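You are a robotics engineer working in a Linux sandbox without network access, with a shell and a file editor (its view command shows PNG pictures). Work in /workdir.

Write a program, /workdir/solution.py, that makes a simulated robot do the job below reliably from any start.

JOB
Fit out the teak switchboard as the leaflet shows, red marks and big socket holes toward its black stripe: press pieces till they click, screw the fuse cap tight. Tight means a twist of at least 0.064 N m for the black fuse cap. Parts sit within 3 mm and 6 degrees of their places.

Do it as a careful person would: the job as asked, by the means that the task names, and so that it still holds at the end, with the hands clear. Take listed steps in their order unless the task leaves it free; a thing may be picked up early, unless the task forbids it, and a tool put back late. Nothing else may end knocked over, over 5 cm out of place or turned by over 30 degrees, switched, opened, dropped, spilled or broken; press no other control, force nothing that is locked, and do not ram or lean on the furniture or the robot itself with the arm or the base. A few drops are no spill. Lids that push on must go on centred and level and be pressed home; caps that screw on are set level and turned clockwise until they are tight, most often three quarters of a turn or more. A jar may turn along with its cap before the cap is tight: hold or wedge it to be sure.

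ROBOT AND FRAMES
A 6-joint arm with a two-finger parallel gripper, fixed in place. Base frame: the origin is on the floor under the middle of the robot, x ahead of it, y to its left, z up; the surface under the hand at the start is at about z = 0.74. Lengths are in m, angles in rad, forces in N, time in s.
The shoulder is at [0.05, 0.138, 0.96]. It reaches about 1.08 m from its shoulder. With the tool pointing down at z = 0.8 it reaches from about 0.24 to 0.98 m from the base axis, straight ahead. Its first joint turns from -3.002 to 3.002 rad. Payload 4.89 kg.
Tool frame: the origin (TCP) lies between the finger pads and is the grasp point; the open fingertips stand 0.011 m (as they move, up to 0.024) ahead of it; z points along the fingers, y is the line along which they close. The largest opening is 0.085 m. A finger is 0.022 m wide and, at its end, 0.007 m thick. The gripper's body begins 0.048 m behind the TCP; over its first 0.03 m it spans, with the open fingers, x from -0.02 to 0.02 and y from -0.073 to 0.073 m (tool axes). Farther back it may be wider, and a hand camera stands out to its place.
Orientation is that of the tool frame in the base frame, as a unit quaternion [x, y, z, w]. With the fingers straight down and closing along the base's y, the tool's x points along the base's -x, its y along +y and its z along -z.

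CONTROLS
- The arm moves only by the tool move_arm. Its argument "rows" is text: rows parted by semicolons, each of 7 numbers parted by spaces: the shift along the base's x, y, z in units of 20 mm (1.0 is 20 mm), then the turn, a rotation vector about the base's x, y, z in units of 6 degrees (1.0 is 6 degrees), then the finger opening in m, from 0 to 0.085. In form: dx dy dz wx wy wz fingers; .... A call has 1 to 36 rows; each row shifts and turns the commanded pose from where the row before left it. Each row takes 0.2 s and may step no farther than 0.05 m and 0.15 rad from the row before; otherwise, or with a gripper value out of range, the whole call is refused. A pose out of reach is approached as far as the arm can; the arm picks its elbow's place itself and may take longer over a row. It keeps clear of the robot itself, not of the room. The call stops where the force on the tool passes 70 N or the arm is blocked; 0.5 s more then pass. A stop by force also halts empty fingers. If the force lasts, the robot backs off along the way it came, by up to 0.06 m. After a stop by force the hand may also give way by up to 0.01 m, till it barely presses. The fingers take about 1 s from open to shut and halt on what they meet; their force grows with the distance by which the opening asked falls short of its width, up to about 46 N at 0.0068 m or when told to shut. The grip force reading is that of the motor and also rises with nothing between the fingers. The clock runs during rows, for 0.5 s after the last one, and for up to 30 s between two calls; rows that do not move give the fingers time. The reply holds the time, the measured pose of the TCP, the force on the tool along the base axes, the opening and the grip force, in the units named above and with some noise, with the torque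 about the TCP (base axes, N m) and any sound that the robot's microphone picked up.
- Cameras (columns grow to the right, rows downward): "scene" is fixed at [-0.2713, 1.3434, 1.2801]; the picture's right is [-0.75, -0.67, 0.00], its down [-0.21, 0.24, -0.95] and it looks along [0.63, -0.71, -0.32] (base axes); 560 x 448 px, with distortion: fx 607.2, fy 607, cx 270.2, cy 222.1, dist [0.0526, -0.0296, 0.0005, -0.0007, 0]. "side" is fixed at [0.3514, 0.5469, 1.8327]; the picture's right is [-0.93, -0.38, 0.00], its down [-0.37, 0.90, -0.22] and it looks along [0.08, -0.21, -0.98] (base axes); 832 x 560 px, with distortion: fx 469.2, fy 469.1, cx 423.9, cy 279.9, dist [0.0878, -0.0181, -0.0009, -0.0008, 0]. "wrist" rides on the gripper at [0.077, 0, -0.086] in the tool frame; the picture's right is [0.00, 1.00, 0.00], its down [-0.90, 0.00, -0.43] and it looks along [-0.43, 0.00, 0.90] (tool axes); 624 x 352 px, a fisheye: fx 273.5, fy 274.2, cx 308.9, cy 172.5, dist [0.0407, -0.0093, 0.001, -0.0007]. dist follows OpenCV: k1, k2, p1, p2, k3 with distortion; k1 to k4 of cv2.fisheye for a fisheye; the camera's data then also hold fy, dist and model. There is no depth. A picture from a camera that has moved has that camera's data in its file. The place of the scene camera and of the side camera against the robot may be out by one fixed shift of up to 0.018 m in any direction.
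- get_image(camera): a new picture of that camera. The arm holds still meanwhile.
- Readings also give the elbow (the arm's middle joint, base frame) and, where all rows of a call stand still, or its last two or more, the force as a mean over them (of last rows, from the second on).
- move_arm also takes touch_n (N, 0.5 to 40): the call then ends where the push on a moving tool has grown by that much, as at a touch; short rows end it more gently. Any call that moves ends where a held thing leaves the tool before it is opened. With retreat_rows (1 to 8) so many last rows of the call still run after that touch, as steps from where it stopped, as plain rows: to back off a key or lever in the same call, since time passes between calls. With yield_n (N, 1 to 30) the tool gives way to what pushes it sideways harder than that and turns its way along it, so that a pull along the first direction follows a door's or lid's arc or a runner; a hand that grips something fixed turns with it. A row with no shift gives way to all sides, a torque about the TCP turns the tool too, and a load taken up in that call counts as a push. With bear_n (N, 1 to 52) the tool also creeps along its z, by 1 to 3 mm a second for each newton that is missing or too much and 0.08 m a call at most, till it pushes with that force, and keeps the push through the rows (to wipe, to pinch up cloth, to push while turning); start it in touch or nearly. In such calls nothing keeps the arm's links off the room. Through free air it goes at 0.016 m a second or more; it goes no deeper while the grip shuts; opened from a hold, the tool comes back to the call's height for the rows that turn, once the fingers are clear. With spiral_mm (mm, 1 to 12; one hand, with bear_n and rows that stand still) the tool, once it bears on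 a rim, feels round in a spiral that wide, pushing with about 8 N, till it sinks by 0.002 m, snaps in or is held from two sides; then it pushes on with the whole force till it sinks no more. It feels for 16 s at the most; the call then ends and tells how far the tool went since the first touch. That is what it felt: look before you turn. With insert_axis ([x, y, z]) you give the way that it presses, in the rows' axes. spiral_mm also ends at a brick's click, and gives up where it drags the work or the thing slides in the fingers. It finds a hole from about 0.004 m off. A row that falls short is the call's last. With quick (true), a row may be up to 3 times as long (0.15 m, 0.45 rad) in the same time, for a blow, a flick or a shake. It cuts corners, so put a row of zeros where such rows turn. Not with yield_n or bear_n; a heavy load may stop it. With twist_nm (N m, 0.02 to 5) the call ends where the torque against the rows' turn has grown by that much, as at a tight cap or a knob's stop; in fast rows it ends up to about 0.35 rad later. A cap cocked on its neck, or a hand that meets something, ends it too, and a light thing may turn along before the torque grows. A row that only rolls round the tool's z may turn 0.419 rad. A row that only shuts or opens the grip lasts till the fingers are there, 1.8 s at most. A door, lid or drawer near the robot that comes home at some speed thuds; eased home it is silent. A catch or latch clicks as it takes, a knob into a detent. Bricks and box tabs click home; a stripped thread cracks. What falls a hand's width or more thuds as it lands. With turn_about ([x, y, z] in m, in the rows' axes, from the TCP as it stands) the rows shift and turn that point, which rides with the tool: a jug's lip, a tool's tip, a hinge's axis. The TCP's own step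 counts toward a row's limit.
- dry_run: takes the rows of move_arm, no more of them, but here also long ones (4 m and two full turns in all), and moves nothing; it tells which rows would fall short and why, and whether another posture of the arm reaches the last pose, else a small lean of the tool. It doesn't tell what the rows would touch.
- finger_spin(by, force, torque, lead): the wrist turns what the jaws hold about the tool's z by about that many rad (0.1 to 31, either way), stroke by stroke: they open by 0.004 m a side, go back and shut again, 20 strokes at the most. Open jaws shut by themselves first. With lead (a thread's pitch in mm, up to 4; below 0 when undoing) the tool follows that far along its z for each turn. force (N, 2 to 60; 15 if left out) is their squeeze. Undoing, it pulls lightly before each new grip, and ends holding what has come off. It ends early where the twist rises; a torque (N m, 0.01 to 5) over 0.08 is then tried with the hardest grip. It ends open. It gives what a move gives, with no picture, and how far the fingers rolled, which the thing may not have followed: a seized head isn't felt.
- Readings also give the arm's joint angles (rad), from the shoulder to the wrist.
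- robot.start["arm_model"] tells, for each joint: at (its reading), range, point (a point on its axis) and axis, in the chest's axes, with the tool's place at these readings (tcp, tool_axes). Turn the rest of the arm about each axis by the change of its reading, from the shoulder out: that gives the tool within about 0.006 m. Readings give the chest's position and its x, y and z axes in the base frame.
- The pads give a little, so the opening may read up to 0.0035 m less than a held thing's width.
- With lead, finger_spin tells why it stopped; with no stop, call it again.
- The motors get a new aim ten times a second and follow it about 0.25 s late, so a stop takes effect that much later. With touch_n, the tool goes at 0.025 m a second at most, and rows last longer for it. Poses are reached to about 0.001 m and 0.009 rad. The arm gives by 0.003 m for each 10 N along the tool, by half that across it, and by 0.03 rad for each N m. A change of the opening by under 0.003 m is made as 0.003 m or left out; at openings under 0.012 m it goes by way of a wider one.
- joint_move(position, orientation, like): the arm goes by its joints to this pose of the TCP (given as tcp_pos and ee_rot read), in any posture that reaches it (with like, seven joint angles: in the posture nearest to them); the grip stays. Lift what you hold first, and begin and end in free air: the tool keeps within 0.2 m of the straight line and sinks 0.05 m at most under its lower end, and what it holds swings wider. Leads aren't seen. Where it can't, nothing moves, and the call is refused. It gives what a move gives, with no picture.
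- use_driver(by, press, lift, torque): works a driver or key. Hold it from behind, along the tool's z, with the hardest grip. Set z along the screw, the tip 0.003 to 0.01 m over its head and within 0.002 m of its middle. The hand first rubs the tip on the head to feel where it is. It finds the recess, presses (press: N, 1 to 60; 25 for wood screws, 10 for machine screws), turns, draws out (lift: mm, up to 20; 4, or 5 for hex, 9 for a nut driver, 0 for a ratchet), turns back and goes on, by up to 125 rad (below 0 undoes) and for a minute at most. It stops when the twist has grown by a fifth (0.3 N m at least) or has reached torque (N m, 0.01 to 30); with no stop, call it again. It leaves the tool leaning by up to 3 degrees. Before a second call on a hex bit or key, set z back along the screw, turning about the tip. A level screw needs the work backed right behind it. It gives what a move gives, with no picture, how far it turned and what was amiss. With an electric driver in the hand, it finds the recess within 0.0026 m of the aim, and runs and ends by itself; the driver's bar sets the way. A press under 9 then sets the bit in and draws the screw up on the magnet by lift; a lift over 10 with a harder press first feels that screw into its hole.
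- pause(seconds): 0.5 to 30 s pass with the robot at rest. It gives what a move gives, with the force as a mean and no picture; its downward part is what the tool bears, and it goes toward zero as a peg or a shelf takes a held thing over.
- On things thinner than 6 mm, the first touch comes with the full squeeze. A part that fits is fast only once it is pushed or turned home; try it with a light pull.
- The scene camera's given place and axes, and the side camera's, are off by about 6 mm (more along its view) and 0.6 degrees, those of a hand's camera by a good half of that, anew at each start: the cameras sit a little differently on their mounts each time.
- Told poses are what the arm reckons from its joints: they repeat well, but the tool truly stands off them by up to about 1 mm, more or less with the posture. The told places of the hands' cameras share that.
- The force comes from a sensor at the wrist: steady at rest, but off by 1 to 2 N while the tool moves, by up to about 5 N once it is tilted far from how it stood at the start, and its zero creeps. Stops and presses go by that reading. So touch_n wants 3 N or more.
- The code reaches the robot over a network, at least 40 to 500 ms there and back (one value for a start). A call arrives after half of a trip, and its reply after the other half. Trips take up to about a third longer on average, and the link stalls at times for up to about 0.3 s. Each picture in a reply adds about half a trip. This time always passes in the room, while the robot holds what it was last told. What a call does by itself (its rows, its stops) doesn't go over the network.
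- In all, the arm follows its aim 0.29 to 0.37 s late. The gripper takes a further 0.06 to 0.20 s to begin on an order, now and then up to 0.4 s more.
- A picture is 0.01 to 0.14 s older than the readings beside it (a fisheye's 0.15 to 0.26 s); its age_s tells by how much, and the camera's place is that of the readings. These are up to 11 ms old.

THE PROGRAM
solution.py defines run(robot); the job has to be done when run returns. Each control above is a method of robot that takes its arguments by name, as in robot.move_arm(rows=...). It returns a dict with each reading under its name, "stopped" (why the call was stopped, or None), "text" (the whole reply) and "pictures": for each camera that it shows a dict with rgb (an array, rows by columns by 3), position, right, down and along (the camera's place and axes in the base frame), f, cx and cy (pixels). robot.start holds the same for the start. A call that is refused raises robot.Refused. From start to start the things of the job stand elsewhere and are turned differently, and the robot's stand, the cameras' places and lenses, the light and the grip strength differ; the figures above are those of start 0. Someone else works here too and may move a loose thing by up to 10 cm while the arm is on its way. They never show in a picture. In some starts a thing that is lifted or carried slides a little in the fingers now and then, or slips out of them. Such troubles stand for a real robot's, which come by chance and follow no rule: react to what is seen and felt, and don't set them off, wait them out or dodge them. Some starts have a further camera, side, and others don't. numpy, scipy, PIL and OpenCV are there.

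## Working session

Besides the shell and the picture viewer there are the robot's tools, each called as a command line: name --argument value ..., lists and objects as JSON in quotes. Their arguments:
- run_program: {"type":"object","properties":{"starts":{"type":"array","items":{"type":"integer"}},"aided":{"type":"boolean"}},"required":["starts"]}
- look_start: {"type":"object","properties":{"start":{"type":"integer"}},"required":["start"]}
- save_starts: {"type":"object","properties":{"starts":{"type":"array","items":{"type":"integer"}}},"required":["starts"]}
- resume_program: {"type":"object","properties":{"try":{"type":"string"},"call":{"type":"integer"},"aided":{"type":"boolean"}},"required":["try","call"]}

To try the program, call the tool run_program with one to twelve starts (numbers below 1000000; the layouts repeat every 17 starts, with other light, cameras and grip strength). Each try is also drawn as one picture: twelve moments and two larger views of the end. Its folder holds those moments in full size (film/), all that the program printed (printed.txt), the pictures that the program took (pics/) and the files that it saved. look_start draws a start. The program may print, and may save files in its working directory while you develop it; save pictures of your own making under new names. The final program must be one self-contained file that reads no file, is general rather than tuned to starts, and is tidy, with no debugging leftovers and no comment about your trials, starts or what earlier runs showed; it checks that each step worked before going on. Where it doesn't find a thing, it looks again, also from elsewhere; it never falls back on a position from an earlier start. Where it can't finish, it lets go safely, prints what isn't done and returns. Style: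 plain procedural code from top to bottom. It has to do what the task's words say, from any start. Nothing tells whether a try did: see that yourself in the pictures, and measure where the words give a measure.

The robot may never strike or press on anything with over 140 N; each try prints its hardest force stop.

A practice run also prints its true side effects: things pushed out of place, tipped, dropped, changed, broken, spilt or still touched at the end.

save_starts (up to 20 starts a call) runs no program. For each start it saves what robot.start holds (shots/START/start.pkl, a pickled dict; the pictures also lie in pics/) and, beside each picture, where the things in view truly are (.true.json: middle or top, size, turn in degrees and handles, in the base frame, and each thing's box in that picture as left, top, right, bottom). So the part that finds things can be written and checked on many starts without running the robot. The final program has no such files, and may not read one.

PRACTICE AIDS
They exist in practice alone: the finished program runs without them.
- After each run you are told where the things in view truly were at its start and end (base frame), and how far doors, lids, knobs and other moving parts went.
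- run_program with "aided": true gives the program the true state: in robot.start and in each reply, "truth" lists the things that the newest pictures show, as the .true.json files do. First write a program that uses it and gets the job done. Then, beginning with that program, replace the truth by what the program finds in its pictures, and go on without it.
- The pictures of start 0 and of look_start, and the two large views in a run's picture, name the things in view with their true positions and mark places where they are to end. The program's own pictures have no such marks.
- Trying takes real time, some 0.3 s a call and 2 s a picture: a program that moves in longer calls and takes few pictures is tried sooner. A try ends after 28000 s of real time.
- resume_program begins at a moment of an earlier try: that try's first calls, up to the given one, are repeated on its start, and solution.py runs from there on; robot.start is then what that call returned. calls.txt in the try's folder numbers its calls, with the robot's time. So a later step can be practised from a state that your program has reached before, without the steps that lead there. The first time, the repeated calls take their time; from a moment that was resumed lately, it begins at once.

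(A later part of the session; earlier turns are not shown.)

```bash
cd /workdir && cat src/3_vision.py src/4_paths.py src/5_find.py
```

```text
# ---------------------------------------------------------------- pictures

# What is known of the bench: the board's pose, the table's frame and the things on it.
# A thing is a dict of its kind and its pose.
bench = {}


def told_camera(picture):
    camera = pose(picture["position"])
    camera[:3, :3] = np.transpose([picture["right"], picture["down"], picture["along"]])
    return camera


def take_view():
    picture = bot["robot"].get_image(camera="wrist")["pictures"]["wrist"]
    tool = told_camera(picture) @ inv(bot["told mount"])
    tool[:3, 3] = bot["tool"][:3, 3]
    return make_view(picture, tool, bot["reply"]["width"])


def make_view(picture, tool, opening):
    """A picture with the hand's pose and with each pixel's colour relative to the table's
    wood: its warmth (0 is grey, 1 is wood), its yellowness and its log brightness."""
    rgb = np.asarray(picture["rgb"], np.float32)
    red, green, blue = cv2.split(np.log(cv2.GaussianBlur(rgb, (0, 0), 0.7) + 4))
    wood = (red - green > 0.11) & (green - blue > 0.1) & (green > 3.7)
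    warm, yellow = red - blue, 2 * green - red - blue
    usual = [np.median(layer[wood]) if wood.sum() > 2000 else default
             for layer, default in ((warm, 0.48), (yellow, 0.04), (green, 4.8))]
    weight = wood.astype(np.float32)
    light = cv2.blur(weight * (green - usual[2]), (121, 121)) / (cv2.blur(weight, (121, 121)) + 0.1)
    tones = cv2.merge([warm / usual[0], yellow - usual[1], green - usual[2] - light])
    return {"lens": picture, "tool": tool, "opening": opening, "tones": tones,
            "sharp": 255 * (rgb / 255) ** 1.4}


def eye_of(view):
    return (view["tool"] @ bot["mount"])[:3, 3]


def project(view, points):
    lens = view["lens"]
    x, y, z = np.moveaxis(apply(inv(view["tool"] @ bot["mount"]), points), -1, 0)
    radius = np.hypot(x, y) + 1e-12
    angle = np.arctan2(radius, z)
    scale = angle * np.polyval([*lens["dist"][::-1], 1], angle ** 2) / radius
    return np.stack([lens["cx"] + lens["f"] * x * scale, lens["cy"] + lens["fy"] * y * scale], -1)


def sample(image, pixels, method=cv2.INTER_LINEAR):
    grid = pixels.astype(np.float32).reshape(len(pixels), -1, 2)
    return cv2.remap(image, grid, None, method).reshape(*pixels.shape[:-1], 3)


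def in_sight(view, points, things=()):
    """Which points lie in the picture, hidden neither by the hand nor by the given things."""
    height, width = view["tones"].shape[:2]
    offset = np.abs(project(view, points) - (width / 2, height / 2))
    seen = (offset[..., 1] < height / 2 - 4) & (norm(offset, axis=-1) < width / 2 - 15)
    fingers = [{**solid, "half": solid["half"] + (1.5 * MM, 0.5 * MM, 0.5 * MM)}
               for solid in hand_shape(view["opening"])[:-3]]
    screens = [(fingers, view["tool"])] + [(hull(thing), thing["pose"]) for thing in things]
    for shape, place in screens:
        seen &= cast(shape, place, eye_of(view), points).min(0) > 0.995
    return seen


def hull(thing):
    """The solids that make a thing's bulk."""
    return [solid for solid in SHAPES[thing["kind"]] if solid["half"].min() > 0.2 * MM]


def likeness(colour, tones):
    """From -1 to 1, how much pixels look like a colour of the models."""
    warm, yellow, bright = np.moveaxis(tones, -1, 0)
    grey = (0.9 - np.abs(warm + 0.28)) / 0.25
    tests = {"light": (grey, 0.35 + bright / 0.7),
             "pale": (grey, 0.75 + bright / 0.9),
             "dark": (np.maximum(grey, (-0.7 - bright) / 0.3), 0.45 - bright / 0.5),
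             "plate": (grey, (bright + 0.55) / 0.25, (0.65 - bright) / 0.2),
             "paper": (grey, (bright + 0.5) / 0.4),
             "shade": ((-0.25 - bright) / 0.2,),
             "wood": (-grey, (0.3 - bright) / 0.12),
             "beige": ((bright - 0.2) / 0.15, (yellow - 0.01) / 0.05, (warm - 0.2) / 0.2),
             "red": ((-0.22 - yellow) / 0.15, (warm - 0.6) / 0.3),
             "blue": ((-0.45 - warm) / 0.4,),
             "brass": ((warm - 1.0) / 0.5, (yellow - 0.1) / 0.15)}[colour]
    return np.clip(np.min(tests, axis=0), -1, 1).astype(np.float32)


def level_grid(centre, cells, pitch):
    steps = np.arange(-cells, cells + 1) * pitch
    x, y = np.meshgrid(steps, steps, indexing="ij")
    return np.stack([x, y, 0 * x], -1) + centre


def match(views, shape, guesses, reach, pitch, things=()):
    """Slide a shape's silhouette over the pictures, level and by up to reach, from each of
    some guessed poses. Returns the matching area, its share of the silhouette and the pose."""
    centre, half = bounds(shape)
    cells, extra = int(1.25 * norm(half) / pitch) + 2, int(reach / pitch) + 1
    grid = level_grid(np.mean([apply(guess, centre) for guess in guesses], axis=0), cells + extra, pitch)
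    colours = np.array([solid["colour"] for solid in shape])
    scores, sizes = np.zeros((len(guesses), 2 * extra + 1, 2 * extra + 1)), np.ones(len(guesses))
    for view in views:
        tones, seen = sample(view["tones"], project(view, grid)), in_sight(view, grid, things)
        layers = {colour: likeness(colour, tones) * seen for colour in sorted(set(colours))}
        for number, guess in enumerate(guesses):
            hits = cast(shape, guess, eye_of(view), grid[extra:-extra, extra:-extra])
            covered, painted = np.isfinite(hits.min(0)), colours[hits.argmin(0)]
            sizes[number] += covered.sum()
            for colour, layer in layers.items():
                template = np.float32(covered & (painted == colour))
                scores[number] += cv2.matchTemplate(layer, template, cv2.TM_CCORR)
    number, i, j = np.unravel_index(scores.argmax(), scores.shape)
    return (scores.max() * pitch ** 2 / len(views), scores.max() / sizes[number],
            shift((i - extra) * pitch, (j - extra) * pitch) @ guesses[number])


def outline(shape, place, eye):
    """Points and directions along those edges of a shape that it does not hide itself."""
    points, directions = [], []
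    local_eye = apply(inv(place), eye)
    for solid in shape:
        centre, half = solid["centre"], solid["half"]
        if solid["round"]:
            angles = np.linspace(0, 2 * np.pi, 12 + int(half[0] / MM * 1.5), endpoint=False)
            spokes = np.stack([np.cos(angles), np.sin(angles), 0 * angles], -1)
            toward = local_eye - centre
            spread = np.degrees(np.arccos(min(1, half[0] / norm(toward[:2]))))
            lines = [(2, apply(turn("Z", heading(toward) + side * spread), (half[0], 0, 0)))
                     for side in (-1, 1)]
            for side in (-1, 1):
                points.append(centre + half[0] * spokes + (0, 0, side * half[2]))
                directions.append(np.cross((0, 0, 1), spokes))
        else:
            lines = [(axis, np.roll((0, a, b), axis) * half)
                     for axis in range(3) for a in (-1, 1) for b in (-1, 1)]
        for axis, middle in lines:
            if half[axis] > 2 * MM and (half[2] > 0.2 * MM or middle[2] > 0):
                steps = np.linspace(-1, 1, int(2.4 * np.sqrt(half[axis] / MM))) * (half[axis] - 2 * MM)
                points.append(centre + middle + np.outer(steps, np.eye(3)[axis]))
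                directions.append(np.tile(np.eye(3)[axis], (len(steps), 1)))
    points = apply(place, np.vstack(points))
    shown = cast(shape, place, eye, points).min(0) > 0.998
    return points[shown], (np.vstack(directions) @ place[:3, :3].T)[shown]


def find_edges(view, shape, place, reach, things=()):
    """Look for each visible model edge within reach pixels. Returns the model's points, how
    their pixels move across the edge as they shift, and the misfits (nan where none is found)."""
    points, directions = outline(shape, place, eye_of(view))
    seen = in_sight(view, points, things)
    points, directions = points[seen], directions[seen]
    if not len(points):
        return points, points, np.zeros(0)
    pixels = project(view, points)
    motion = np.stack([project(view, points + 1e-5 * axis) - pixels for axis in np.eye(3)], -1) / 1e-5
    along = np.einsum("nij,nj->ni", motion, directions)
    along /= norm(along, axis=1, keepdims=True) + 1e-9
    across = along[:, ::-1] * (1, -1)
    steps = np.arange(-reach - 1, reach + 1.1, 0.5)
    line = pixels[:, None] + steps[:, None] * across[:, None]
    profile = np.mean([sample(view["sharp"], line + side * along[:, None], cv2.INTER_CUBIC)
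                       for side in (-1.2, 0, 1.2)], axis=0)
    slope = norm(profile[:, 2:] - profile[:, :-2], axis=-1)
    before, peak, after = slope[:, :-2], slope[:, 1:-1], slope[:, 2:]
    offsets = steps[2:-2] + 0.25 * (before - after) / np.minimum(before - 2 * peak + after, -1e-6)
    merit = ((peak >= before) & (peak > after) & (peak > 7)) * np.sqrt(peak)
    merit = merit * np.exp(-0.5 * (steps[2:-2] / reach) ** 2)
    misfit = np.where(merit.max(1) > 0, offsets[np.arange(len(points)), merit.argmax(1)], np.nan)
    return points, np.einsum("ni,nij->nj", across, motion), misfit


def refine(views, shape, guess, play, axes=np.eye(4), reaches=(4, 3, 2, 1.5), things=()):
    """Fit a shape's edges to the pictures. play is how far the guess may be out along and
    about the given axes, in mm and degrees. Returns the pose and the share of edges found."""
    frame = axes.copy()
    frame[:3, 3] = apply(guess, bounds(shape)[0])
    stiffness = np.diag(1 / np.r_[np.multiply(play[:3], MM), np.radians(play[3:])] ** 2)
    change, place, support = np.zeros(6), guess, 0.0
    for reach in reaches:
        found = [find_edges(view, shape, place, reach, things) for view in views]
        points, pull, misfit = (np.concatenate(part) for part in zip(*found))
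        good = np.isfinite(misfit)
        if good.sum() < 8:
            return guess, 0.0
        pull = pull[good] @ frame[:3, :3]
        slopes = np.hstack([pull, np.cross(apply(inv(frame), points[good]) - change[:3], pull)])
        step = np.zeros(6)
        for _ in range(6):
            weighted = slopes.T / (1 + ((misfit[good] - slopes @ step) / (0.35 * reach)) ** 2)
            step = np.linalg.solve(weighted @ slopes + stiffness,
                                   weighted @ misfit[good] - stiffness @ change)
        change += step
        place = frame @ twist(change) @ inv(frame) @ guess
        support = np.sum(np.abs(misfit[good] - slopes @ step) < 0.8) / len(misfit)
    return place, support


def viewpoint(target, distance, bearing, slant):
    """The tool pose from which the camera looks at a point, slanting toward a bearing."""
    camera = pose(target, "ZYZ", (bearing, 180 - slant, 90)) @ shift(z=-distance)
    return camera @ inv(bot["mount"])


# ---------------------------------------------------------------- keeping clear

def skin(shape, pitch=6 * MM):
    """Points spread over the faces of a shape."""
    points = []
    for solid in shape:
        step = max(pitch, solid["half"].min() / 2)
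        ticks = [np.linspace(-1, 1, int(2 * half / step) + 2) for half in solid["half"]]
        cube = np.stack(np.meshgrid(*ticks), -1).reshape(-1, 3)
        cube = cube[np.abs(cube).max(1) == 1]
        if solid["round"]:
            cube[:, :2] /= np.maximum(norm(cube[:, :2], axis=1, keepdims=True), 1)
        points.append(solid["centre"] + cube * solid["half"])
    return np.vstack(points)


@functools.lru_cache(maxsize=None)
def hand_skin(opening):
    return skin(hand_shape(opening))


@functools.lru_cache(maxsize=None)
def extent(kind):
    return bounds(SHAPES[kind])


def gap_to(things, points, enough=0.02):
    """The least distance from the points to the things, up to what is enough."""
    gap, low, high = enough, points.min(0), points.max(0)
    for thing in things:
        centre, half = middle(thing), np.abs(thing["pose"][:3, :3]) @ extent(thing["kind"])[1] + max(gap, 0)
        if (centre + half > low).all() and (centre - half < high).all():
            near = points[points[:, 2] < centre[2] + half[2]]
            near = near[(np.abs(near - centre) < half).all(1)]
            if len(near):
                gap = min(gap, distance_to(hull(thing), thing["pose"], near).min())
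    return gap


def clearance(tool, opening, things, load=np.zeros((0, 3))):
    """How far hand, wrist and load stay from the table and the things; below 0 out of reach."""
    if not reachable(tool):
        return -1.0
    points, housings = apply(tool, np.vstack([hand_skin(opening), load])), posture(tool)[3]
    height = min(points[:, 2].min(), housings[:, 2].min() - HOUSING_RADIUS) - bench["table"][2, 3]
    if height < 0:
        return height
    return min(height, gap_to(things, points), gap_to(things, housings, 0.1) - HOUSING_RADIUS)


def held_skin():
    held = bot["held"]
    return apply(inv(held["grasp"]), skin(hull(held))) if held else np.zeros((0, 3))


def route_is_clear(route):
    """Whether the legs of a route keep at least about as clear as its two ends do."""
    load, opening = held_skin(), round(max(bot["grip"], bot["reply"]["width"]), 3)
    ends = [clearance(tool, opening, bench["things"], load) for tool in (route[0], route[-1])]
    needs = np.full(len(route) - 1, 0.015)
    needs[0] = min(needs[0], ends[0] - 2 * MM, abs(ends[0]) / 2)
    needs[-1] = min(needs[-1], ends[1] / 2)
    for start, end, need in zip(route, route[1:], needs):
        count = int(apart(start, end) / 0.02 + abs(posture(start)[2] - posture(end)[2]) / 12) + 1
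        if any(clearance(tool, opening, bench["things"], load) < need
               for tool in way_between(start, end, count)):
            return False
    return True


def travel(goal):
    """Go up, across and down to a pose, clear of all that is known to be there."""
    start, table = bot["aim"].copy(), bench["table"]
    outward = (start + goal)[:3, 3] / 2 * (1, 1, 0)
    for detour in (None, apply(table, (0, -0.1, 0)), 0.6 * outward / norm(outward)):
        for height in table[2, 3] + np.array([0.13, 0.16, 0.22, 0.34]):
            first, last = (raised(tool, max(0, height - tool[2, 3])) for tool in (start, goal))
            route = [start, first, last, goal]
            if detour is not None:
                route.insert(2, way_between(first, last, 2)[0])
                route[2][:2, 3] = detour[:2]
            if route_is_clear(route):
                for before, tool in zip(route, route[1:]):
                    if not np.allclose(before, tool):
                        move(tool)
                return
    raise RuntimeError("there is no clear way for the arm")


def look_at(point, distance, bearing, slant):
    """Take a picture of a point from as near the wished direction as is safe."""
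    options = itertools.product(range(-160, 181, 20), (0, -10, 10, -20, 20, 30), (1, 1.25, 1.5, 2))
    for swing, lean, farther in sorted(options, key=lambda o: abs(o[0]) + 2.5 * abs(o[1]) + 120 * o[2]):
        tool = viewpoint(point, distance * farther, bearing + swing, slant + lean)
        if (tool[2, 3] > bench["table"][2, 3] + 0.075 and reachable(raised(tool, 0.05))
                and clearance(tool, 0.085, bench["things"]) > 0.018
                and not hidden(point, (tool @ bot["mount"])[:3, 3])):
            bot["grip"] = 0.085
            travel(tool)
            return take_view()
    raise RuntimeError("the camera cannot get a view")


def hidden(point, eye):
    return any(cast(hull(thing), thing["pose"], eye, point[None]).min() < 0.98 for thing in fixtures())


def fixtures():
    return things_like("board", "leaflet")


def things_like(*kinds):
    return [thing for thing in bench["things"] if thing["kind"] in kinds]


def all_but(*things):
    return [other for other in bench["things"] if not any(other is thing for thing in things)]


def middle(thing):
    return apply(thing["pose"], extent(thing["kind"])[0])


# ---------------------------------------------------------------- finding things

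def find_board():
    """Look round from high up until the board shows; returns its rough pose."""
    ahead = heading(bot["tool"][:3, 3])
    move(raised(bot["aim"], max(0, ROUGH_TABLE_HEIGHT + 0.36 - bot["aim"][2, 3])))
    for bearing in ahead + np.array([0, 30, -30, -60, 60, 90, -90]):
        spot = apply(turn("Z", bearing), (0.7, 0, ROUGH_TABLE_HEIGHT + BOARD_HEIGHT))
        move(viewpoint(spot, 0.48, bearing, 28))
        view = take_view()
        guesses = [pose(spot, "Z", angle) for angle in range(0, 360, 6)]
        _, share, place = match([view], SHAPES["board"], guesses, 0.4, 4 * MM)
        if share > 0.4:
            move(viewpoint(place[:3, 3], 0.33, heading(place[:3, 3]), 22))
            view = take_view()
            guesses = [place @ turn("Z", flip + angle) for flip in (0, 180) for angle in range(-9, 10)]
            _, share, place = match([view], SHAPES["board"], guesses, 0.04, 2 * MM)
            if share > 0.5:
                return place
    raise RuntimeError("the switchboard is nowhere to be seen")


def calibrate(rough):
    """See the board from several sides, to learn both its pose and the camera's true mount."""
    sights = []
    for x, side, slant, distance in ((0, 0, 8, 0.24), (0, 85, 25, 0.2), (0, 125, 10, 0.2),
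                                     (-0.11, 0, 25, 0.2), (0, 0, 42, 0.2), (0.11, 0, 25, 0.2),
                                     (0, -85, 25, 0.2), (0, -115, 10, 0.2)):
        tool = viewpoint(apply(rough, (x, 0, 0)), distance, heading(rough[:3, 3]) - 10 + side, slant)
        if not reachable(tool):
            continue
        move(tool)
        view = take_view()
        place = match([view], SHAPES["board"], [rough], 0.014, MM)[2]
        place, support = refine([view], PLATE, place, (5, 5, 5, 1, 1, 2), reaches=(3, 3, 2, 2, 1.5))
        if support > 0.6:
            points = find_edges(view, PLATE, place, 1.5)[0]
            sights.append((view, apply(inv(place), points), project(view, points)))
    if len(sights) < 3:
        raise RuntimeError("the switchboard's wells cannot be made out")

    def misfit(change):
        bot["mount"] = bot["told mount"] @ twist(change[:6])
        bench["board"] = rough @ twist([*change[6:9], 0, 0, change[9]])
        return np.concatenate([(project(view, apply(bench["board"], points)) - pixels).ravel()
                               for view, points, pixels in sights])

    misfit(least_squares(misfit, np.zeros(10), x_scale=MM, loss="soft_l1").x)
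    bench["table"] = raised(bench["board"], -BOARD_HEIGHT)
    bench["things"] = [{"kind": "board", "pose": bench["board"]}]


def feel_board():
    """Touch the middle of the plate with shut fingers, to learn the bench's exact height."""
    tool = bench["board"] @ pose((0, 0, fingertip(0)), "ZY", (90, 180))
    bot["grip"] = 0.0
    travel(raised(tool, 0.03))
    move(raised(tool, 0.005))
    bear_down(8)
    error = bot["tool"][2, 3] - tool[2, 3]
    back_off((0, 0, 0.05))
    for place in (bench["board"], bench["table"]):
        place[2, 3] += error
```

```bash
cd /workdir && cat src/6_survey.py
```

```text
def things_near(point):
    """The things near enough to hide part of what lies at a point."""
    return [thing for thing in bench["things"]
            if norm(middle(thing) - point) < 0.1 + norm(bounds(hull(thing))[1])]


def others(thing):
    return [other for other in things_near(middle(thing)) if other is not thing]


def on_table(x, y, angle=0.0):
    return bench["table"] @ pose((x, y, 0), "Z", angle)


def work_area(height):
    """A level grid over the table round the board."""
    x, y = np.meshgrid(np.arange(-0.5, 0.68, CELL), np.arange(-0.3, 0.34, CELL), indexing="ij")
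    return apply(bench["table"], np.stack([x, y, 0 * x + height], -1))


def find_table_top(views):
    """Note the edges of the wooden top, as far as the work area reaches."""
    grid = work_area(0)
    wood = np.max([likeness("wood", sample(view["tones"], project(view, grid))) * in_sight(view, grid)
                   for view in views], axis=0)
    bench["edges"] = ConvexHull(grid[cv2.blur(wood, (7, 7)) > 0.8][:, :2]).equations


def margin_on_table(points):
    return 3 * CELL - np.max(points[..., :2] @ bench["edges"][:, :2].T + bench["edges"][:, 2], axis=-1)


def colour_map(views, colours, height, known):
    """For a level grid, how far the views agree that something of these colours is there."""
    grid, layers = work_area(height), []
    for view in views:
        rays = grid - eye_of(view)
        ground = grid - rays * height / rays[..., 2:]
        seen = in_sight(view, ground, known) & (margin_on_table(ground) > 0) & (norm(rays, axis=-1) < 0.55)
        tones = sample(view["tones"], project(view, grid))
        layers.append(np.max([likeness(colour, tones) for colour in colours], axis=0) * seen)
    return grid, np.sum(layers, axis=0) / np.maximum(np.count_nonzero(layers, axis=0), 1)


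def best_views(views, point, radius, count):
    """The views that show most of a patch of the table, and from nearest."""
    patch = level_grid(point, 3, radius / 3)
    return sorted(views, key=lambda view: norm(eye_of(view) - point)
                  - 2 * in_sight(view, patch, fixtures()).mean())[:count]


def find_leaflet():
    """Find the leaflet that leans behind the board, so as to keep clear of it."""
    foot = [box("wood", (0, -6, -1), (480, 44, 1)), box("paper", (0, 8, 0), (424, 16, 0.1))]
    sheet = [box("paper", (0, 152, 0), (424, 304, 0.1))]
    guesses = [on_table(0.05, 0.22, angle) for angle in range(-20, 21, 2)]
    views = [look_at(apply(bench["table"], (x, 0.25, 0.05)), 0.4, heading(bench["table"][:3, 1]), 35)
             for x in (0.2, 0.03, -0.14)]
    _, share, place = match(views, foot, guesses, 0.2, 3 * MM, fixtures())
    if share > 0.3:
        place = refine(views, sheet, place @ turn("X", 59), (10, 10, 1, 2, 0.1, 2), place, (8, 6, 4, 3, 2))[0]
        bench["things"].append({"kind": "leaflet", "pose": place})


def recognise(views, point, families, reach, things, level=0.0):
    """The part that best explains the pictures round a point, resting at a level above the
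    table; or None."""
    ground, results = (*point[:2], bench["table"][2, 3] + level), []
    for family in families:
        shape = SHAPES[family]
        centre, half = bounds(shape)
        pitch = (2.5 if norm(half) > 0.1 else 1.3) * MM
        for rest, angles in RESTS[family]:
            centred = shift(*-apply(rest, centre)[:2]) @ rest
            guesses = [pose(ground, "Z", angle) @ centred for angle in angles]
            results.append((*match(views, shape, guesses, reach, pitch, things), family, pitch))
    best, top = None, 0.0
    for _, share, place, family, pitch in sorted(results, key=lambda result: -result[0])[:4]:
        if share < 0.25:
            continue
        shape = SHAPES[family]
        pivot = pose(apply(place, bounds(shape)[0]))
        angles = np.linspace(-1, 1, 5) * (2 if pitch > 2 * MM else 7)
        guesses = [pivot @ turn("Z", angle) @ inv(pivot) @ place for angle in angles]
        area, share, place = match(views, shape, guesses, 3 * pitch, pitch / 1.5, things)
        if family == "frame":
            place = refine(views, shape, place, (5, 5, 5, 5, 5, 3), reaches=(7, 6, 5, 4), things=things)[0]
        place, support = refine(views, shape, place, (3, 3, 0.5, 1.5, 1.5, 5), things=things)
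        if share > 0.35 and support > 0.55 and area * support ** 2 > top:
            best, top = {"kind": family, "pose": place, "support": support}, area * support ** 2
    return best


def find_parts(views, centre, radius):
    """Add the small parts that show within a radius and are not yet known."""
    grid, evidence = colour_map(views, ["pale", "dark"], 0.016, bench["things"])
    evidence = cv2.blur(evidence, (5, 5)) * (norm(grid - centre, axis=-1) < radius)
    while evidence.max() > 0.5:
        point = grid[np.unravel_index(evidence.argmax(), evidence.shape)]
        evidence[norm(grid - point, axis=-1) < 0.018] = 0
        part = recognise(best_views(views, point, 0.04, 2), point,
                         ("narrow", "wide", "knob", "cap"), 0.025, things_near(point))
        if part:
            bench["things"].append(part)
            evidence[distance_to(hull(part), part["pose"], grid) < 0.012] = 0


def find_beige(views, kind, count, radius):
    """Add frames or the fuse's block, until so many are known."""
    grid, evidence = colour_map(views, ["beige"], 0.014, bench["things"])
    evidence = cv2.blur(np.maximum(evidence, 0), (int(radius / CELL),) * 2)
    for _ in range(6):
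        if len(things_like(kind)) >= count:
            return
        point = grid[np.unravel_index(evidence.argmax(), evidence.shape)]
        thing = recognise(best_views(views, point, radius, 2), point, [kind], radius, bench["things"])
        if thing:
            bench["things"].append(thing)
            evidence[distance_to(hull(thing), thing["pose"], grid) < 0.03] = 0
        else:
            evidence[norm(grid - point, axis=-1) < 0.6 * radius] = 0


def refresh(views, centre, radius):
    """Bring the list of loose things round a point up to date."""
    for thing in things_like(*LOOSE):
        points = apply(thing["pose"], skin(hull(thing)))
        clear = [view for view in views if in_sight(view, points, others(thing)).mean() > 0.75]
        if clear and not thing.get("seated") and norm(middle(thing) - centre) < radius:
            if match(clear, SHAPES[thing["kind"]], [thing["pose"]], 3 * MM, 1.5 * MM)[1] < 0.25:
                bench["things"] = all_but(thing)
    find_parts(views, centre, radius)


def survey(offset=0.0):
    """Look over the whole work area and note all that lies there."""
    spots = [(-0.12, -0.11), (-0.35, -0.11), (-0.33, 0), (-0.3, 0.12), (-0.1, 0.14), (0.12, 0.14),
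             (0.32, 0.13), (0.5, 0.1), (0.5, -0.11), (0.32, -0.11), (0.12, -0.11)]
    views = [look_at(apply(bench["table"], (x + offset, y, 0.05)), 0.27, heading(bench["table"][:3, 1]), 15)
             for x, y in spots]
    find_table_top(views)
    find_beige(views, "frame", 2, 0.12)
    find_beige(views, "block", 1, 0.04)
    refresh(views, bench["table"][:3, 3], 1.0)


def patch_tones(view, place, spots):
    """The mean tones round some spots of a part, given in millimetres; None if one is hidden."""
    points = apply(place, [level_grid(np.multiply(spot, MM), 1, 0.8 * MM) for spot in spots])
    sight = eye_of(view) - place[:3, 3]
    if sight @ place[:3, 2] < 0.4 * norm(sight) or not in_sight(view, points, fixtures()).all():
        return None
    return sample(view["tones"], project(view, points)).mean((1, 2))


def read_face(view, part):
    """Tell a module's kind from its face, and turn its y to its red mark or big hole."""
    if not in_sight(view, apply(part["pose"], level_grid((0, 0, 0.015), 1, 0.008)), others(part)).all():
        return
    place = part["pose"]
    if part["kind"] == "narrow":
        spots = [(0, 0, 15), (0, 12, 15.2), (0, -12, 15.2), (0, 3.5, 17), (0, -3.5, 17)]
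        tones = patch_tones(view, place, spots)
        if tones is None:
            return
        red = likeness("red", tones) > 0
        if likeness("blue", tones)[:3].min() > 0:
            part["kind"] = "bell"
        elif red[:3].all():
            part["kind"] = "lamp"
        elif red[1] != red[2]:
            part.update(kind="rocker", pose=place @ turn("Z", 180 * red[2]))
        elif likeness("brass", tones)[3:].max() > 0:
            part["kind"] = "holder"
        elif np.ptp(tones, axis=0).max() < 0.3 and abs(tones[:, 0].mean()) < 0.9:
            part["kind"] = "blank"
    elif part["kind"] == "wide":
        spots = [(0, 11.4, 12), (9.5, -9, 12), (-9.5, -9, 12), (11, 11, 12), (-11, 11, 12), (0, -11, 12)]
        turned = [patch_tones(view, place @ turn("Z", 90 * quarter), spots) for quarter in range(4)]
        if any(tones is None for tones in turned):
            return
        depths = [tones[3:, 2].mean() - tones[:3, 2].max() for tones in turned]
        if max(depths) > 0.6:
            part.update(kind="socket", pose=place @ turn("Z", 90 * np.argmax(depths)))
        elif max(depths) < 0.2:
            part["kind"] = "regulator"


def family_of(kind):
    return "narrow" if kind in NARROW else "wide" if kind in WIDE else kind


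def study(views, part):
    """Fit a part afresh to close pictures; returns it as now known, or None if it is gone."""
    point, family = middle(part), family_of(part["kind"])
    families = ["frame"] if family == "frame" else ["narrow", "wide", "knob", "cap"]
    bench["things"] = all_but(part)
    found = recognise(views, point, families, 0.015, things_near(point))
    if not found:
        return None
    if found["kind"] == "wide":
        fits = [refine(views, WIDE_BODY, found["pose"] @ turn("Z", angle), (3, 3, 1, 1.5, 1.5, 5),
                       things=things_near(point)) for angle in (0, 90)]
        found["pose"] = max(fits, key=lambda fit: fit[1])[0]
    for view in views:
        read_face(view, found)
    found["pose"], found["support"] = refine(views, SHAPES[found["kind"]], found["pose"],
                                             (2, 2, 0.5, 1.5, 1.5, 3), things=things_near(point))
    bench["things"].append(found)
    return found


def inspect(part):
    """Look at a part closely from two sides; returns it as now known, or None if it is gone."""
    point, face = middle(part), part["pose"][:3, 2]
    bearing = heading(-face) if abs(face[2]) < 0.7 else heading(point)
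    distance = 0.23 if part["kind"] == "frame" else 0.18
    views = [look_at(point, distance, bearing, 40)]
    views.append(look_at(point, distance, bearing + np.copysign(50, posture(bot["tool"])[2]), 20))
    found = study(views, part)
    if not found:
        views = [look_at(point + step * bench["table"][:3, 1], 0.3, heading(bench["table"][:3, 1]), 15)
                 for step in (-0.06, 0.06)]
        find_beige(views, "frame", 2, 0.12)
    refresh(views, point, 0.16)
    return found
```

```bash
cd /workdir && cat src/7_handle.py src/8_job.py dbg.py e3.py e4.py
```

```text
# ---------------------------------------------------------------- handling

def grasps_at(point, axes, width, depth, leans):
    """Grasps that close along the y of the axes and lean about it, the fingertips so deep past
    a point (all in millimetres). Each is the tool's pose on the part and the width held."""
    back = fingertip(width * MM) - depth * MM
    return [(pose(np.multiply(point, MM)) @ axes @ turn("Y", lean) @ pose((0, 0, back), "ZY", (flip, 180)),
             round(width * MM, 4)) for lean in leans for flip in (180, 0)]


def frame_grasps(place):
    """Grasps across a frame and, to shift it, by those of its rails that lie highest."""
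    grasps = []
    across = itertools.product((0, 10, -10, 20, -20, 30, -30), (0, 30, -30, 60, -60), (1.4, 3))
    for lean, x, tip in sorted(across, key=lambda option: abs(option[0]) + abs(option[1]) / 3 + 20 * option[2]):
        grasps += grasps_at((x, 0, tip + 11 * abs(np.sin(np.radians(lean)))), pose(), 81.8, 0, [lean])
    rails = [(x, side * 32.15, 0) for x in (0, 45, -45, 80, -80) for side in (-1, 1)]
    rails += [(side * 108.85, 0, 90) for side in (-1, 1)]
    heights = [place[2, :2] @ (x, y) for x, y, _ in rails]
    for lean in (0, 25, -25, 40, -40, 52, -52):
        for (x, y, angle), height in zip(rails, heights):
            if height > max(heights) - 4:
                grasps += grasps_at((x, y, 1.4 + 11 * abs(np.sin(np.radians(lean)))), turn("Z", angle), 17, 0, [lean])
    return grasps


def grasps_for(part):
    """The ways to hold a part, best first."""
    kind = part["kind"]
    centre, half = (values / MM for values in bounds(SHAPES[kind]))
    if kind == "frame":
        return frame_grasps(part["pose"])
    if kind in ("knob", "cap", "fuse"):
        point = (0, 0, {"knob": 9, "cap": 13, "fuse": 27}[kind])
        return [grasp for leans in ([0], [40, -40], [90, -90, 135, -135, 180]) for angle in range(0, 180, 30)
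                for grasp in grasps_at(point, turn("Z", angle), 2 * half[0], 4, leans)]
    leans = [0, 33, -33, 40, -40, 27, -27, 83, -83, 60, -60, 110, -110, 130, -130, 180]
    return (grasps_at((0, 0, 6), pose(), 2 * half[1], 3.5, leans)
            + grasps_at((0, 0, 6), turn("Z", 90), 2 * half[0], 3.5, leans)
            + grasps_at(centre, turn("X", 90), 2 * half[2], 3, range(0, 360, 30)))


def opening_for(place, grasp, things):
    """The opening with which the hand can reach, grip and lift a part at a place, or None."""
    tool, width = place @ grasp[0], grasp[1]
    if tilt(tool) < 118 or (tool @ bot["mount"])[2, 3] < bench["table"][2, 3] + 0.045:
        return None
    if any(clearance(raised(tool, lift), width, things) < MM for lift in (0, 0.02, 0.05, 0.11)):
        return None
    way = [tool @ shift(z=-back) for back in (0, 0.015, 0.03, APPROACH)]
    way += [raised(way[-1], lift) for lift in (0.03, 0.08)]
    for slack in (0.016, 0.008):
        opening = min(round(width + slack, 3), 0.085)
        if all(clearance(step, opening, things) > 1.5 * MM for step in way):
            return opening
    return None


def seating(part, grasp, seats, limit):
    """The seat to which a grasp can bring a part, and how near; None if not within the limit."""
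    things, roll = all_but(part), posture(part["pose"] @ grasp[0])[2]
    for seat in sorted(seats, key=lambda seat: abs(posture(seat @ grasp[0])[2] - roll / 2)):
        if tilt(seat @ grasp[0]) > 135 and reachable(raised(seat @ grasp[0], 0.09)):
            for height in np.arange(2 * MM, limit + MM / 2, MM):
                if all(clearance(raised(seat, height) @ grasp[0], opening, things) > MM
                       for opening in (grasp[1], loose_opening(grasp[1]))):
                    return seat, height
    return None


def loose_opening(width):
    return min(round(width + 0.011, 3), 0.085)


def free_spots(point, things):
    """A few open spots of the table, the nearest to a point first."""
    grid = work_area(0)[::5, ::5].reshape(-1, 3)
    room = np.min([margin_on_table(grid)] + [distance_to(hull(thing), thing["pose"], grid)
                                             for thing in things], axis=0)
    x, y, _ = apply(inv(bench["table"]), grid).T
    usable = (room > 0.045) & (x > -0.15) & (y < 0.15) & (np.abs(norm(grid[:, :2], axis=1) - 0.62) < 0.2)
    cost = norm(grid - point, axis=1) - 6 * np.minimum(room, 0.08)
    spots = []
    for spot in grid[usable][np.argsort(cost[usable])]:
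        if all(norm(spot - other) > 0.07 for other in spots):
            spots.append(spot)
    return spots[:6]


def stages_for(part, things):
    """Places where a part could be set down, the nearest and least turned first."""
    if part["kind"] == "frame" and "rack" in bench:
        yield from (bench["rack"] @ turn("Z", flip) for flip in (0, 180))
    outside = skin(hull(part))
    for spot in free_spots(part["pose"][:3, 3], things):
        places = [pose(spot, "Z", angle) @ rest @ turn("Z", flip) for angle in range(0, 360, 30)
                  for rest, _ in RESTS[family_of(part["kind"])] for flip in (0, 180)[:1 + (tilt(rest) > 45)]]
        for place in sorted(places, key=lambda place: norm(rotation_between(part["pose"], place))):
            points = apply(place, outside)
            x, _, z = apply(inv(bench["table"]), points).T
            if (z.min() < MM and x.min() > -0.2 and not 1 < tilt(place) < 45 and tilt(place) < 100
                    and margin_on_table(points).min() > 0.015 and gap_to(things, points) > 0.015):
                yield place


def plan(part, seats, limit):
    """A grasp on a part, and the seat it can go to with that grasp. Failing that, a place
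    on the table from which it can be taken better. Returns grasp, place and release height."""
    things, grasps = all_but(part), grasps_for(part)
    picks = []
    for grasp in grasps:
        if opening_for(part["pose"], grasp, things):
            picks.append(grasp)
            end = seating(part, grasp, seats, limit)
            if end and part["kind"] not in ("narrow", "wide"):
                return grasp, *end
    ends = [grasp for grasp in grasps if picks and seating(part, grasp, seats, limit)]
    best, most = None, 0
    for stage in stages_for(part, things) if picks else ():
        grasp = next((grasp for grasp in picks if opening_for(stage, grasp, things)), None)
        if grasp and any(opening_for(stage, end, things) for end in ends):
            return grasp, stage, None
        choice = sum(bool(opening_for(stage, other, things)) for other in grasps) if grasp else 0
        if choice > most:
            best, most = (grasp, stage, None), choice
    return best


def pick(part, grasp):
    """Take a last look at a part from between the open fingers, grip it and lift it."""
    bot["grip"] = opening_for(part["pose"], grasp, all_but(part))
    tool = part["pose"] @ grasp[0]
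    travel(tool @ shift(z=-APPROACH))
    view = take_view()
    place, support = refine([view], SHAPES[part["kind"]], part["pose"], (2, 2, 0.02, 0.02, 0.02, 3),
                            view["tool"] @ bot["mount"], things=others(part))
    print("pre", round(support, 2), (place - part["pose"])[:3, 3] / MM)
    if support < 0.5 or apart(place, part["pose"]) > 2.5 * MM:
        raise RuntimeError(f"the {part['kind']} is no longer where it was")
    stopped = slide(tool, touch_n=8)
    if stopped and apart(bot["tool"], tool) > 2 * MM:
        back_off(-APPROACH * tool[:3, 2])
        raise RuntimeError(f"the fingers met something on the way to the {part['kind']}")
    opening = bot["grip"]
    set_grip(grasp[1] - 0.012)
    print("shut", bot["reply"]["width"], bot["reply"]["grasp_force"], bot["reply"]["ft_force"], stopped)
    if not -4 * MM < bot["reply"]["width"] - grasp[1] < 2 * MM:
        set_grip(opening)
        back_off(-APPROACH * tool[:3, 2])
        raise RuntimeError(f"the fingers missed the {part['kind']}")
    bench["things"] = all_but(part)
    bot["held"] = {**part, "grasp": grasp[0], "width": grasp[1]}
    back_off((0, 0, 0.04))


def check_grasp():
    """See how the held part sits in the fingers, and allow for any slide."""
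    held, view = bot["held"], take_view()
    expected = view["tool"] @ inv(held["grasp"])
    shape, camera = SHAPES[held["kind"]], view["tool"] @ bot["mount"]
    place, support = refine([view], shape, expected, (0.5, 2, 0.02, 0.02, 0.02, 0.02), camera)
    change = inv(view["tool"]) @ place @ held["grasp"]
    change[1, 3] = 0
    print("hand", round(support, 2), (inv(expected) @ place)[:3, 3] / MM)
    if support > 0.55:
        held["grasp"] = held["grasp"] @ inv(change)


def let_go(place, **notes):
    """Open the fingers round the held part, note where it is left and draw the hand away."""
    held, bot["held"] = bot["held"], None
    set_grip(loose_opening(held["width"]))
    part = {"kind": held["kind"], "pose": place, **notes}
    bench["things"].append(part)
    back_off((0, 0, 0.035))
    return part


def put_down(place):
    tool = place @ bot["held"]["grasp"]
    travel(raised(tool, 0.015))
    slide(raised(tool, -0.003), step=2 * MM, touch_n=4)
    return let_go(place)


def fetch(kind, seats, limit):
    """Get a part of a kind into the hand, held so that it can go to one of the seats.
    Returns that seat, and how near to it the fingers can bring the part."""
    for _ in range(30):
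        loose = [part for part in things_like(kind, family_of(kind)) if not part.get("seated")
                 and part.get("snags", 0) < 3]
        if not loose:
            survey(bench.get("surveys", 0) % 3 * 0.03 - 0.03)
            bench["surveys"] = bench.get("surveys", 0) + 1
            break
        part = min(loose, key=lambda part: (part.get("snags", 0), part["kind"] != kind,
                                            apart(part["pose"], bot["tool"])))
        snags = part.get("snags", 0)
        part = inspect(part)
        print("seen", part and (part["kind"], round(part["support"], 2)))
        if not part or part["kind"] not in (kind, family_of(kind)):
            continue
        part["snags"] = snags + 1
        step = plan(part, seats, limit) if part["kind"] == kind or snags else None
        if step:
            grasp, place, height = step
            print("plan", round(180 - tilt(grasp[0])), grasp[1], height)
            pick(part, grasp)
            if kind == "frame" and height and tilt(part["pose"]) < 2:
                bench["rack"] = part["pose"]
            if height:
                return place, height
            put_down(place)
    raise RuntimeError(f"no {kind} is to be had")


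# ---------------------------------------------------------------- the job

def lower_onto(seat, rim, height, force):
    """Lower the held part past the rim of its seat to a height, feeling for the way in."""
    travel(raised(seat, rim + 0.02) @ bot["held"]["grasp"])
    for _ in range(2):
        check_grasp()
        tool = seat @ bot["held"]["grasp"]
        move(raised(tool, rim + 0.005))
        slide(raised(tool, height), step=3 * MM, touch_n=8)
        print("down", (bot["tool"] - tool)[:3, 3] / MM, bot["reply"]["ft_force"])
        if height_over(tool) > rim - 3 * MM:
            bear_down(10, spiral_mm=5)
            print("spiral", (bot["tool"] - tool)[:3, 3] / MM, bot["reply"]["ft_force"], bot["reply"]["text"][-200:])
        if height_over(tool) < rim - 2 * MM:
            push_down(raised(tool, height), force)
            print("push", (bot["tool"] - tool)[:3, 3] / MM, bot["reply"]["ft_force"])
        if height_over(tool) < height + 3 * MM:
            return
        back_off((0, 0, 0.03))
    raise RuntimeError(f"the {bot['held']['kind']} does not go in")


def press(top, opening):
    """Press with the fingertips on a part whose top is to end at a pose, until it clicks."""
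    tools = [top @ pose((0, 0, fingertip(opening)), "ZY", (flip, 180)) for flip in (0, 180)]
    roll = posture(bot["tool"])[2]
    tool = min(filter(reachable, tools), key=lambda tool: abs(posture(tool)[2] - roll))
    bot["grip"] = opening
    move(raised(tool, 0.03))
    slide(raised(tool, -0.002), touch_n=6)
    print("touch", (bot["tool"] - tool)[:3, 3] / MM, bot["heard"].split())
    if height_over(tool) < 0.015:
        push_down(raised(tool, -0.004), 58)
        print("press", (bot["tool"] - tool)[:3, 3] / MM, bot["reply"]["ft_force"], bot["heard"].split())
    proud = height_over(tool)
    back_off((0, 0, 0.03 + tool[2, 3] - bot["aim"][2, 3]))
    return proud


def fit_module(kind, x, y):
    seat = bench["board"] @ shift(x * MM, y * MM)
    part = next((part for part in things_like(kind) if apart(part["pose"], seat) < 0.015), None)
    bot["heard"] = ""
    if not part:
        seats = [seat] if kind in ("rocker", "socket") else [seat, seat @ turn("Z", 180)]
        seat, height = fetch(kind, seats, 0.01)
        lower_onto(seat, 0.02, height, 20)
        part = let_go(seat)
    proud = press(raised(seat, 0.012), 0.037)
    if "snap" not in bot["heard"] or abs(proud) > 1.5 * MM:
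        raise RuntimeError(f"the {kind} did not click home")
    part["seated"] = True


def recover():
    """After a setback, empty the hand and look for what has gone astray."""
    back_off((0, 0, 0.03))
    if bot["held"]:
        held = {**bot["held"], "pose": bot["tool"] @ inv(bot["held"]["grasp"])}
        put_down(next(stage for stage in stages_for(held, bench["things"])
                      if opening_for(stage, (held["grasp"], held["width"]), bench["things"])))
    if bot["lost"]:
        point = np.array([*bot["lost"]["pose"][:2, 3], bench["table"][2, 3] + 0.05])
        bot["lost"] = None
        views = [look_at(point + step * bench["table"][:3, 1], 0.27, heading(bench["table"][:3, 1]), 15)
                 for step in (-0.05, 0.05)]
        find_beige(views, "frame", 2, 0.12)
        refresh(views, point, 0.25)


# ---- development hooks
import pickle as _pk
np.set_printoptions(suppress=True, linewidth=200, precision=2, legacy="1.25")
_log = []
_make_view = make_view
def make_view(picture, tool, opening):
    _log.append({"lens": {k: v for k, v in picture.items() if k != "rgb"}, "tool": tool, "opening": opening,
                 "mount": bot["mount"], "truth": bot.get("truth"), "bench": _pk.loads(_pk.dumps(bench)),
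                 "arm": {k: bot[k] for k in ("base", "side", "span", "wrist", "hand", "told mount")},
                 "who": [f.name for f in __import__("traceback").extract_stack()[-6:-2]], "t": bot["reply"]["time_s"]})
    _pk.dump(_log, open("views.pkl", "wb"))
    view = _make_view(picture, tool, opening); view["n"] = len(_log) - 1
    return view
_calls = [0]
class _Count:
    def __init__(s, r): s.r = r; s.start = r.start; s.Refused = r.Refused
    def __getattr__(s, n):
        f = getattr(s.r, n)
        def g(**k):
            _calls[0] += 1
            r = f(**k)
            if n != 'get_image':
                extra = [l for l in r['text'].split('\n') if not l.startswith(('time_s','tcp_pos','ee_rot','ft_force','mean force','torque','width','grasp_force','joint','elbow','chest'))]
                if extra and 'as much as was asked' not in str(extra): print('   >', _calls[0], r['ft_force'], ' / '.join(extra)[:260])
            return r
        return g
def snap(name):
    st = {k: v for k, v in bot.items() if k not in ("robot", "reply")}
    st["reply"] = {k: v for k, v in bot["reply"].items() if k != "pictures"}
    _pk.dump((st, bench), open(f"state_{_calls[0]}.pkl", "wb"))
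    print(f"== {name} call {_calls[0]} t {bot['reply']['time_s']}")
_out = open("log.txt", "w", buffering=1)
_print = print
def print(*a, **k): _print(*a, file=_out, **k)
def persist(f,*a):
    for i in range(4):
        try:
            if i: recover()
            return f(*a)
        except RuntimeError as e:
            print('ERR',e,bot['reply']['time_s'],_calls[0],apply(inv(bench['table']),bot['tool'][:3,3])*1e3);_print('ERR',e)
    raise RuntimeError('gave up')
def run(robot):
    connect(_Count(robot))
    calibrate(find_board());feel_board();find_leaflet();survey()
    print([t['kind'][:2] for t in bench['things']])
    try:
      for kind in ("socket","rocker","regulator","blank","bell","holder","lamp"):
        for k,x,y,_ in list_wells():
            if k==kind:
                snap(kind);persist(fit_module,k,x,y)
    except RuntimeError as e: _print(e)
    snap('end')
def run(robot):
    restore(robot);B=bench['board']
    for y in (.043,-.043):
        seat=B@shift(0,y);bot['heard']=''
        seat,h=fetch('frame',[seat,seat@turn('Z',180)],.009)
        print(bot['held']['grasp'][:3,3]*1e3,tilt(bot['held']['pose']))
        lower_onto(seat,.012,h,12);take_view()
        p=let_go(seat,seated=True)
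        for x in (0,.08,-.08):
            press(seat@shift(x,0,.0068),.058)
            if 'snap' in bot['heard']: break
        snap('frame')
    seat=B@shift(.025,-.043,.012);bot['heard']=''
    seat,h=fetch('knob',[seat@turn('Z',a) for a in range(0,360,45)],.009)
    lower_onto(seat,.0104,.004,15);p=let_go(seat,seated=True);press(seat@shift(z=.0167),.014)
    look_at(B[:3,3],.22,heading(B[:3,1]),30)
    snap('knob')
    blk=things_like('block')[0];c=middle(blk)+(0,0,.015)
    V=[look_at(c,.16,heading(c),40),look_at(c,.16,heading(c)+80,40)]
    P,s=refine(V,SHAPES['fuse'],blk['pose'],(2,2,.1,3,3,.1),things=[blk]);print('fuse',s,(inv(blk['pose'])@P)[:3,3]*1e3,tilt(P))
    f={'kind':'fuse','pose':P};bench['things'].append(f)
    seat=B@shift(-.0625,.043,0)
    g,seat,h=plan(f,[seat@turn('Z',a) for a in range(0,360,45)],.009);pick(f,g);snap('fuseheld')
    lower_onto(seat,.0188,.002,6);take_view()
    tool=seat@bot['held']['grasp'];slide(raised(tool,-.002),step=.001,touch_n=4);print('bottom',height_over(tool),bot['reply']['stopped'],bot['heard'].split())
    let_go(seat,seated=True)
    look_at(seat[:3,3]+(0,0,.02),.15,heading(B[:3,1]),50)
    snap('fuse')
```

```bash
cd /workdir && ls runs | tail -8 && ls runs/015_start3 runs/015_start3/film && ls runs/015_start3/pics | wc -l && grep -v "stops so far" runs/015_start3/log.txt | cut -c1-220 | head -70
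```

```text
010_start0
010_start3
011_start0
012_start0
013_start0
013_start3
014_start3
015_start3
runs/015_start3:
calls.txt
film
film.png
log.txt
pics
printed.txt
solution.py
state_860.pkl
state_908.pkl
state_941.pkl
state_955.pkl
state_968.pkl
views.pkl

runs/015_start3/film:
00_1368s.png
01_1368s.png
02_1441s.png
03_1441s.png
04_1441s.png
05_1518s.png
06_1518s.png
07_1599s.png
08_1599s.png
09_1599s.png
10_1645s.png
11_1645s.png
48
seen ('frame', 0.81)
plan 0 0.0818 0.002
pre 0.77 [ 0.16 -0.42  0.2 ]
shut 0.0821 56.6 [-0.8, 0.0, 1.8] None
[ 0.    0.   13.47] 0.24274258180563663
hand 0.97 [ 0.06  0.04 -0.03]
down [0.49 0.25 2.12] [-0.3, -0.3, 0.5]
push [0.49 0.25 2.12] [-0.3, -0.3, 0.5]
touch [-0.01  0.19  0.45] []
press [ 2.29 -0.01 -1.65] [-9.2, -3.5, 55.6] []
touch [ 0.34 -0.01  0.35] []
press [ 1.34  0.29 -1.55] [-8.8, -4.6, 55.9] []
touch [ 0.94 -0.21  0.65] []
press [ 2.24  0.09 -1.75] [-8.4, -3.1, 55.9] []
== frame call 860 t 1463.7
seen ('frame', 0.88)
plan 25 0.017 None
pre 0.87 [-0.56 -0.29  0.12]
shut 0.0176 56.8 [-0.1, -1.6, 0.6] None
seen ('frame', 0.81)
plan 0 0.0818 0.007
pre 0.76 [ 0.01  0.29 -0.13]
shut 0.0821 56.5 [-1.2, 0.8, 2.1] None
[ 0.    0.   13.47] 0.17766846075494033
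hand 0.77 [ 0.72 -0.14 -0.34]
down [-0.01  0.44  7.21] [-0.9, 0.6, 0.7]
push [-0.01  0.44  7.21] [-0.9, 0.6, 0.7]
touch [-0.01  0.23  1.55] []
press [ 0.49  0.63 -0.05] [-3.6, -1.4, 18.7] ['snap']
== frame call 908 t 1545.5
seen ('knob', 0.83)
plan 0 0.0295 0.002
pre 0.77 [ 0.31 -0.37 -0.18]
shut 0.0301 56.9 [-0.6, -0.5, 1.7] None
hand 0.66 [ 0.75 -0.12 -0.36]
down [-0.07  0.28  4.38] [-0.2, 0.3, 1.2]
push [-0.07  0.28  4.38] [-0.2, 0.3, 1.2]
touch [-0.17 -0.17  2.83] []
press [0.03 0.13 1.23] [-10.9, -2.1, 44.4] ['snap']
== knob call 941 t 1602.6
fuse 0.8035714285714286 [-0.09 -0.2  -0.01] 2.0840610030432662
pre 0.93 [ 0.68 -0.85 -0.28]
shut 0.0065 55.0 [-1.4, 0.3, 1.2] None
== fuseheld call 955 t 1624.3
hand 0.7 [-0.27 -0.26  0.13]
down [-0.43 -0.14  2.11] [-1.2, -0.2, 1.6]
push [-0.43 -0.14  2.11] [-1.2, -0.2, 1.6]
bottom 0.0003079568978037184 stopped in row 6: the force on the tool changed by as much as was asked; the commanded pose now lies on the row's line, as far along as the tool got ['snap']
== fuse call 968 t 1644.5
```

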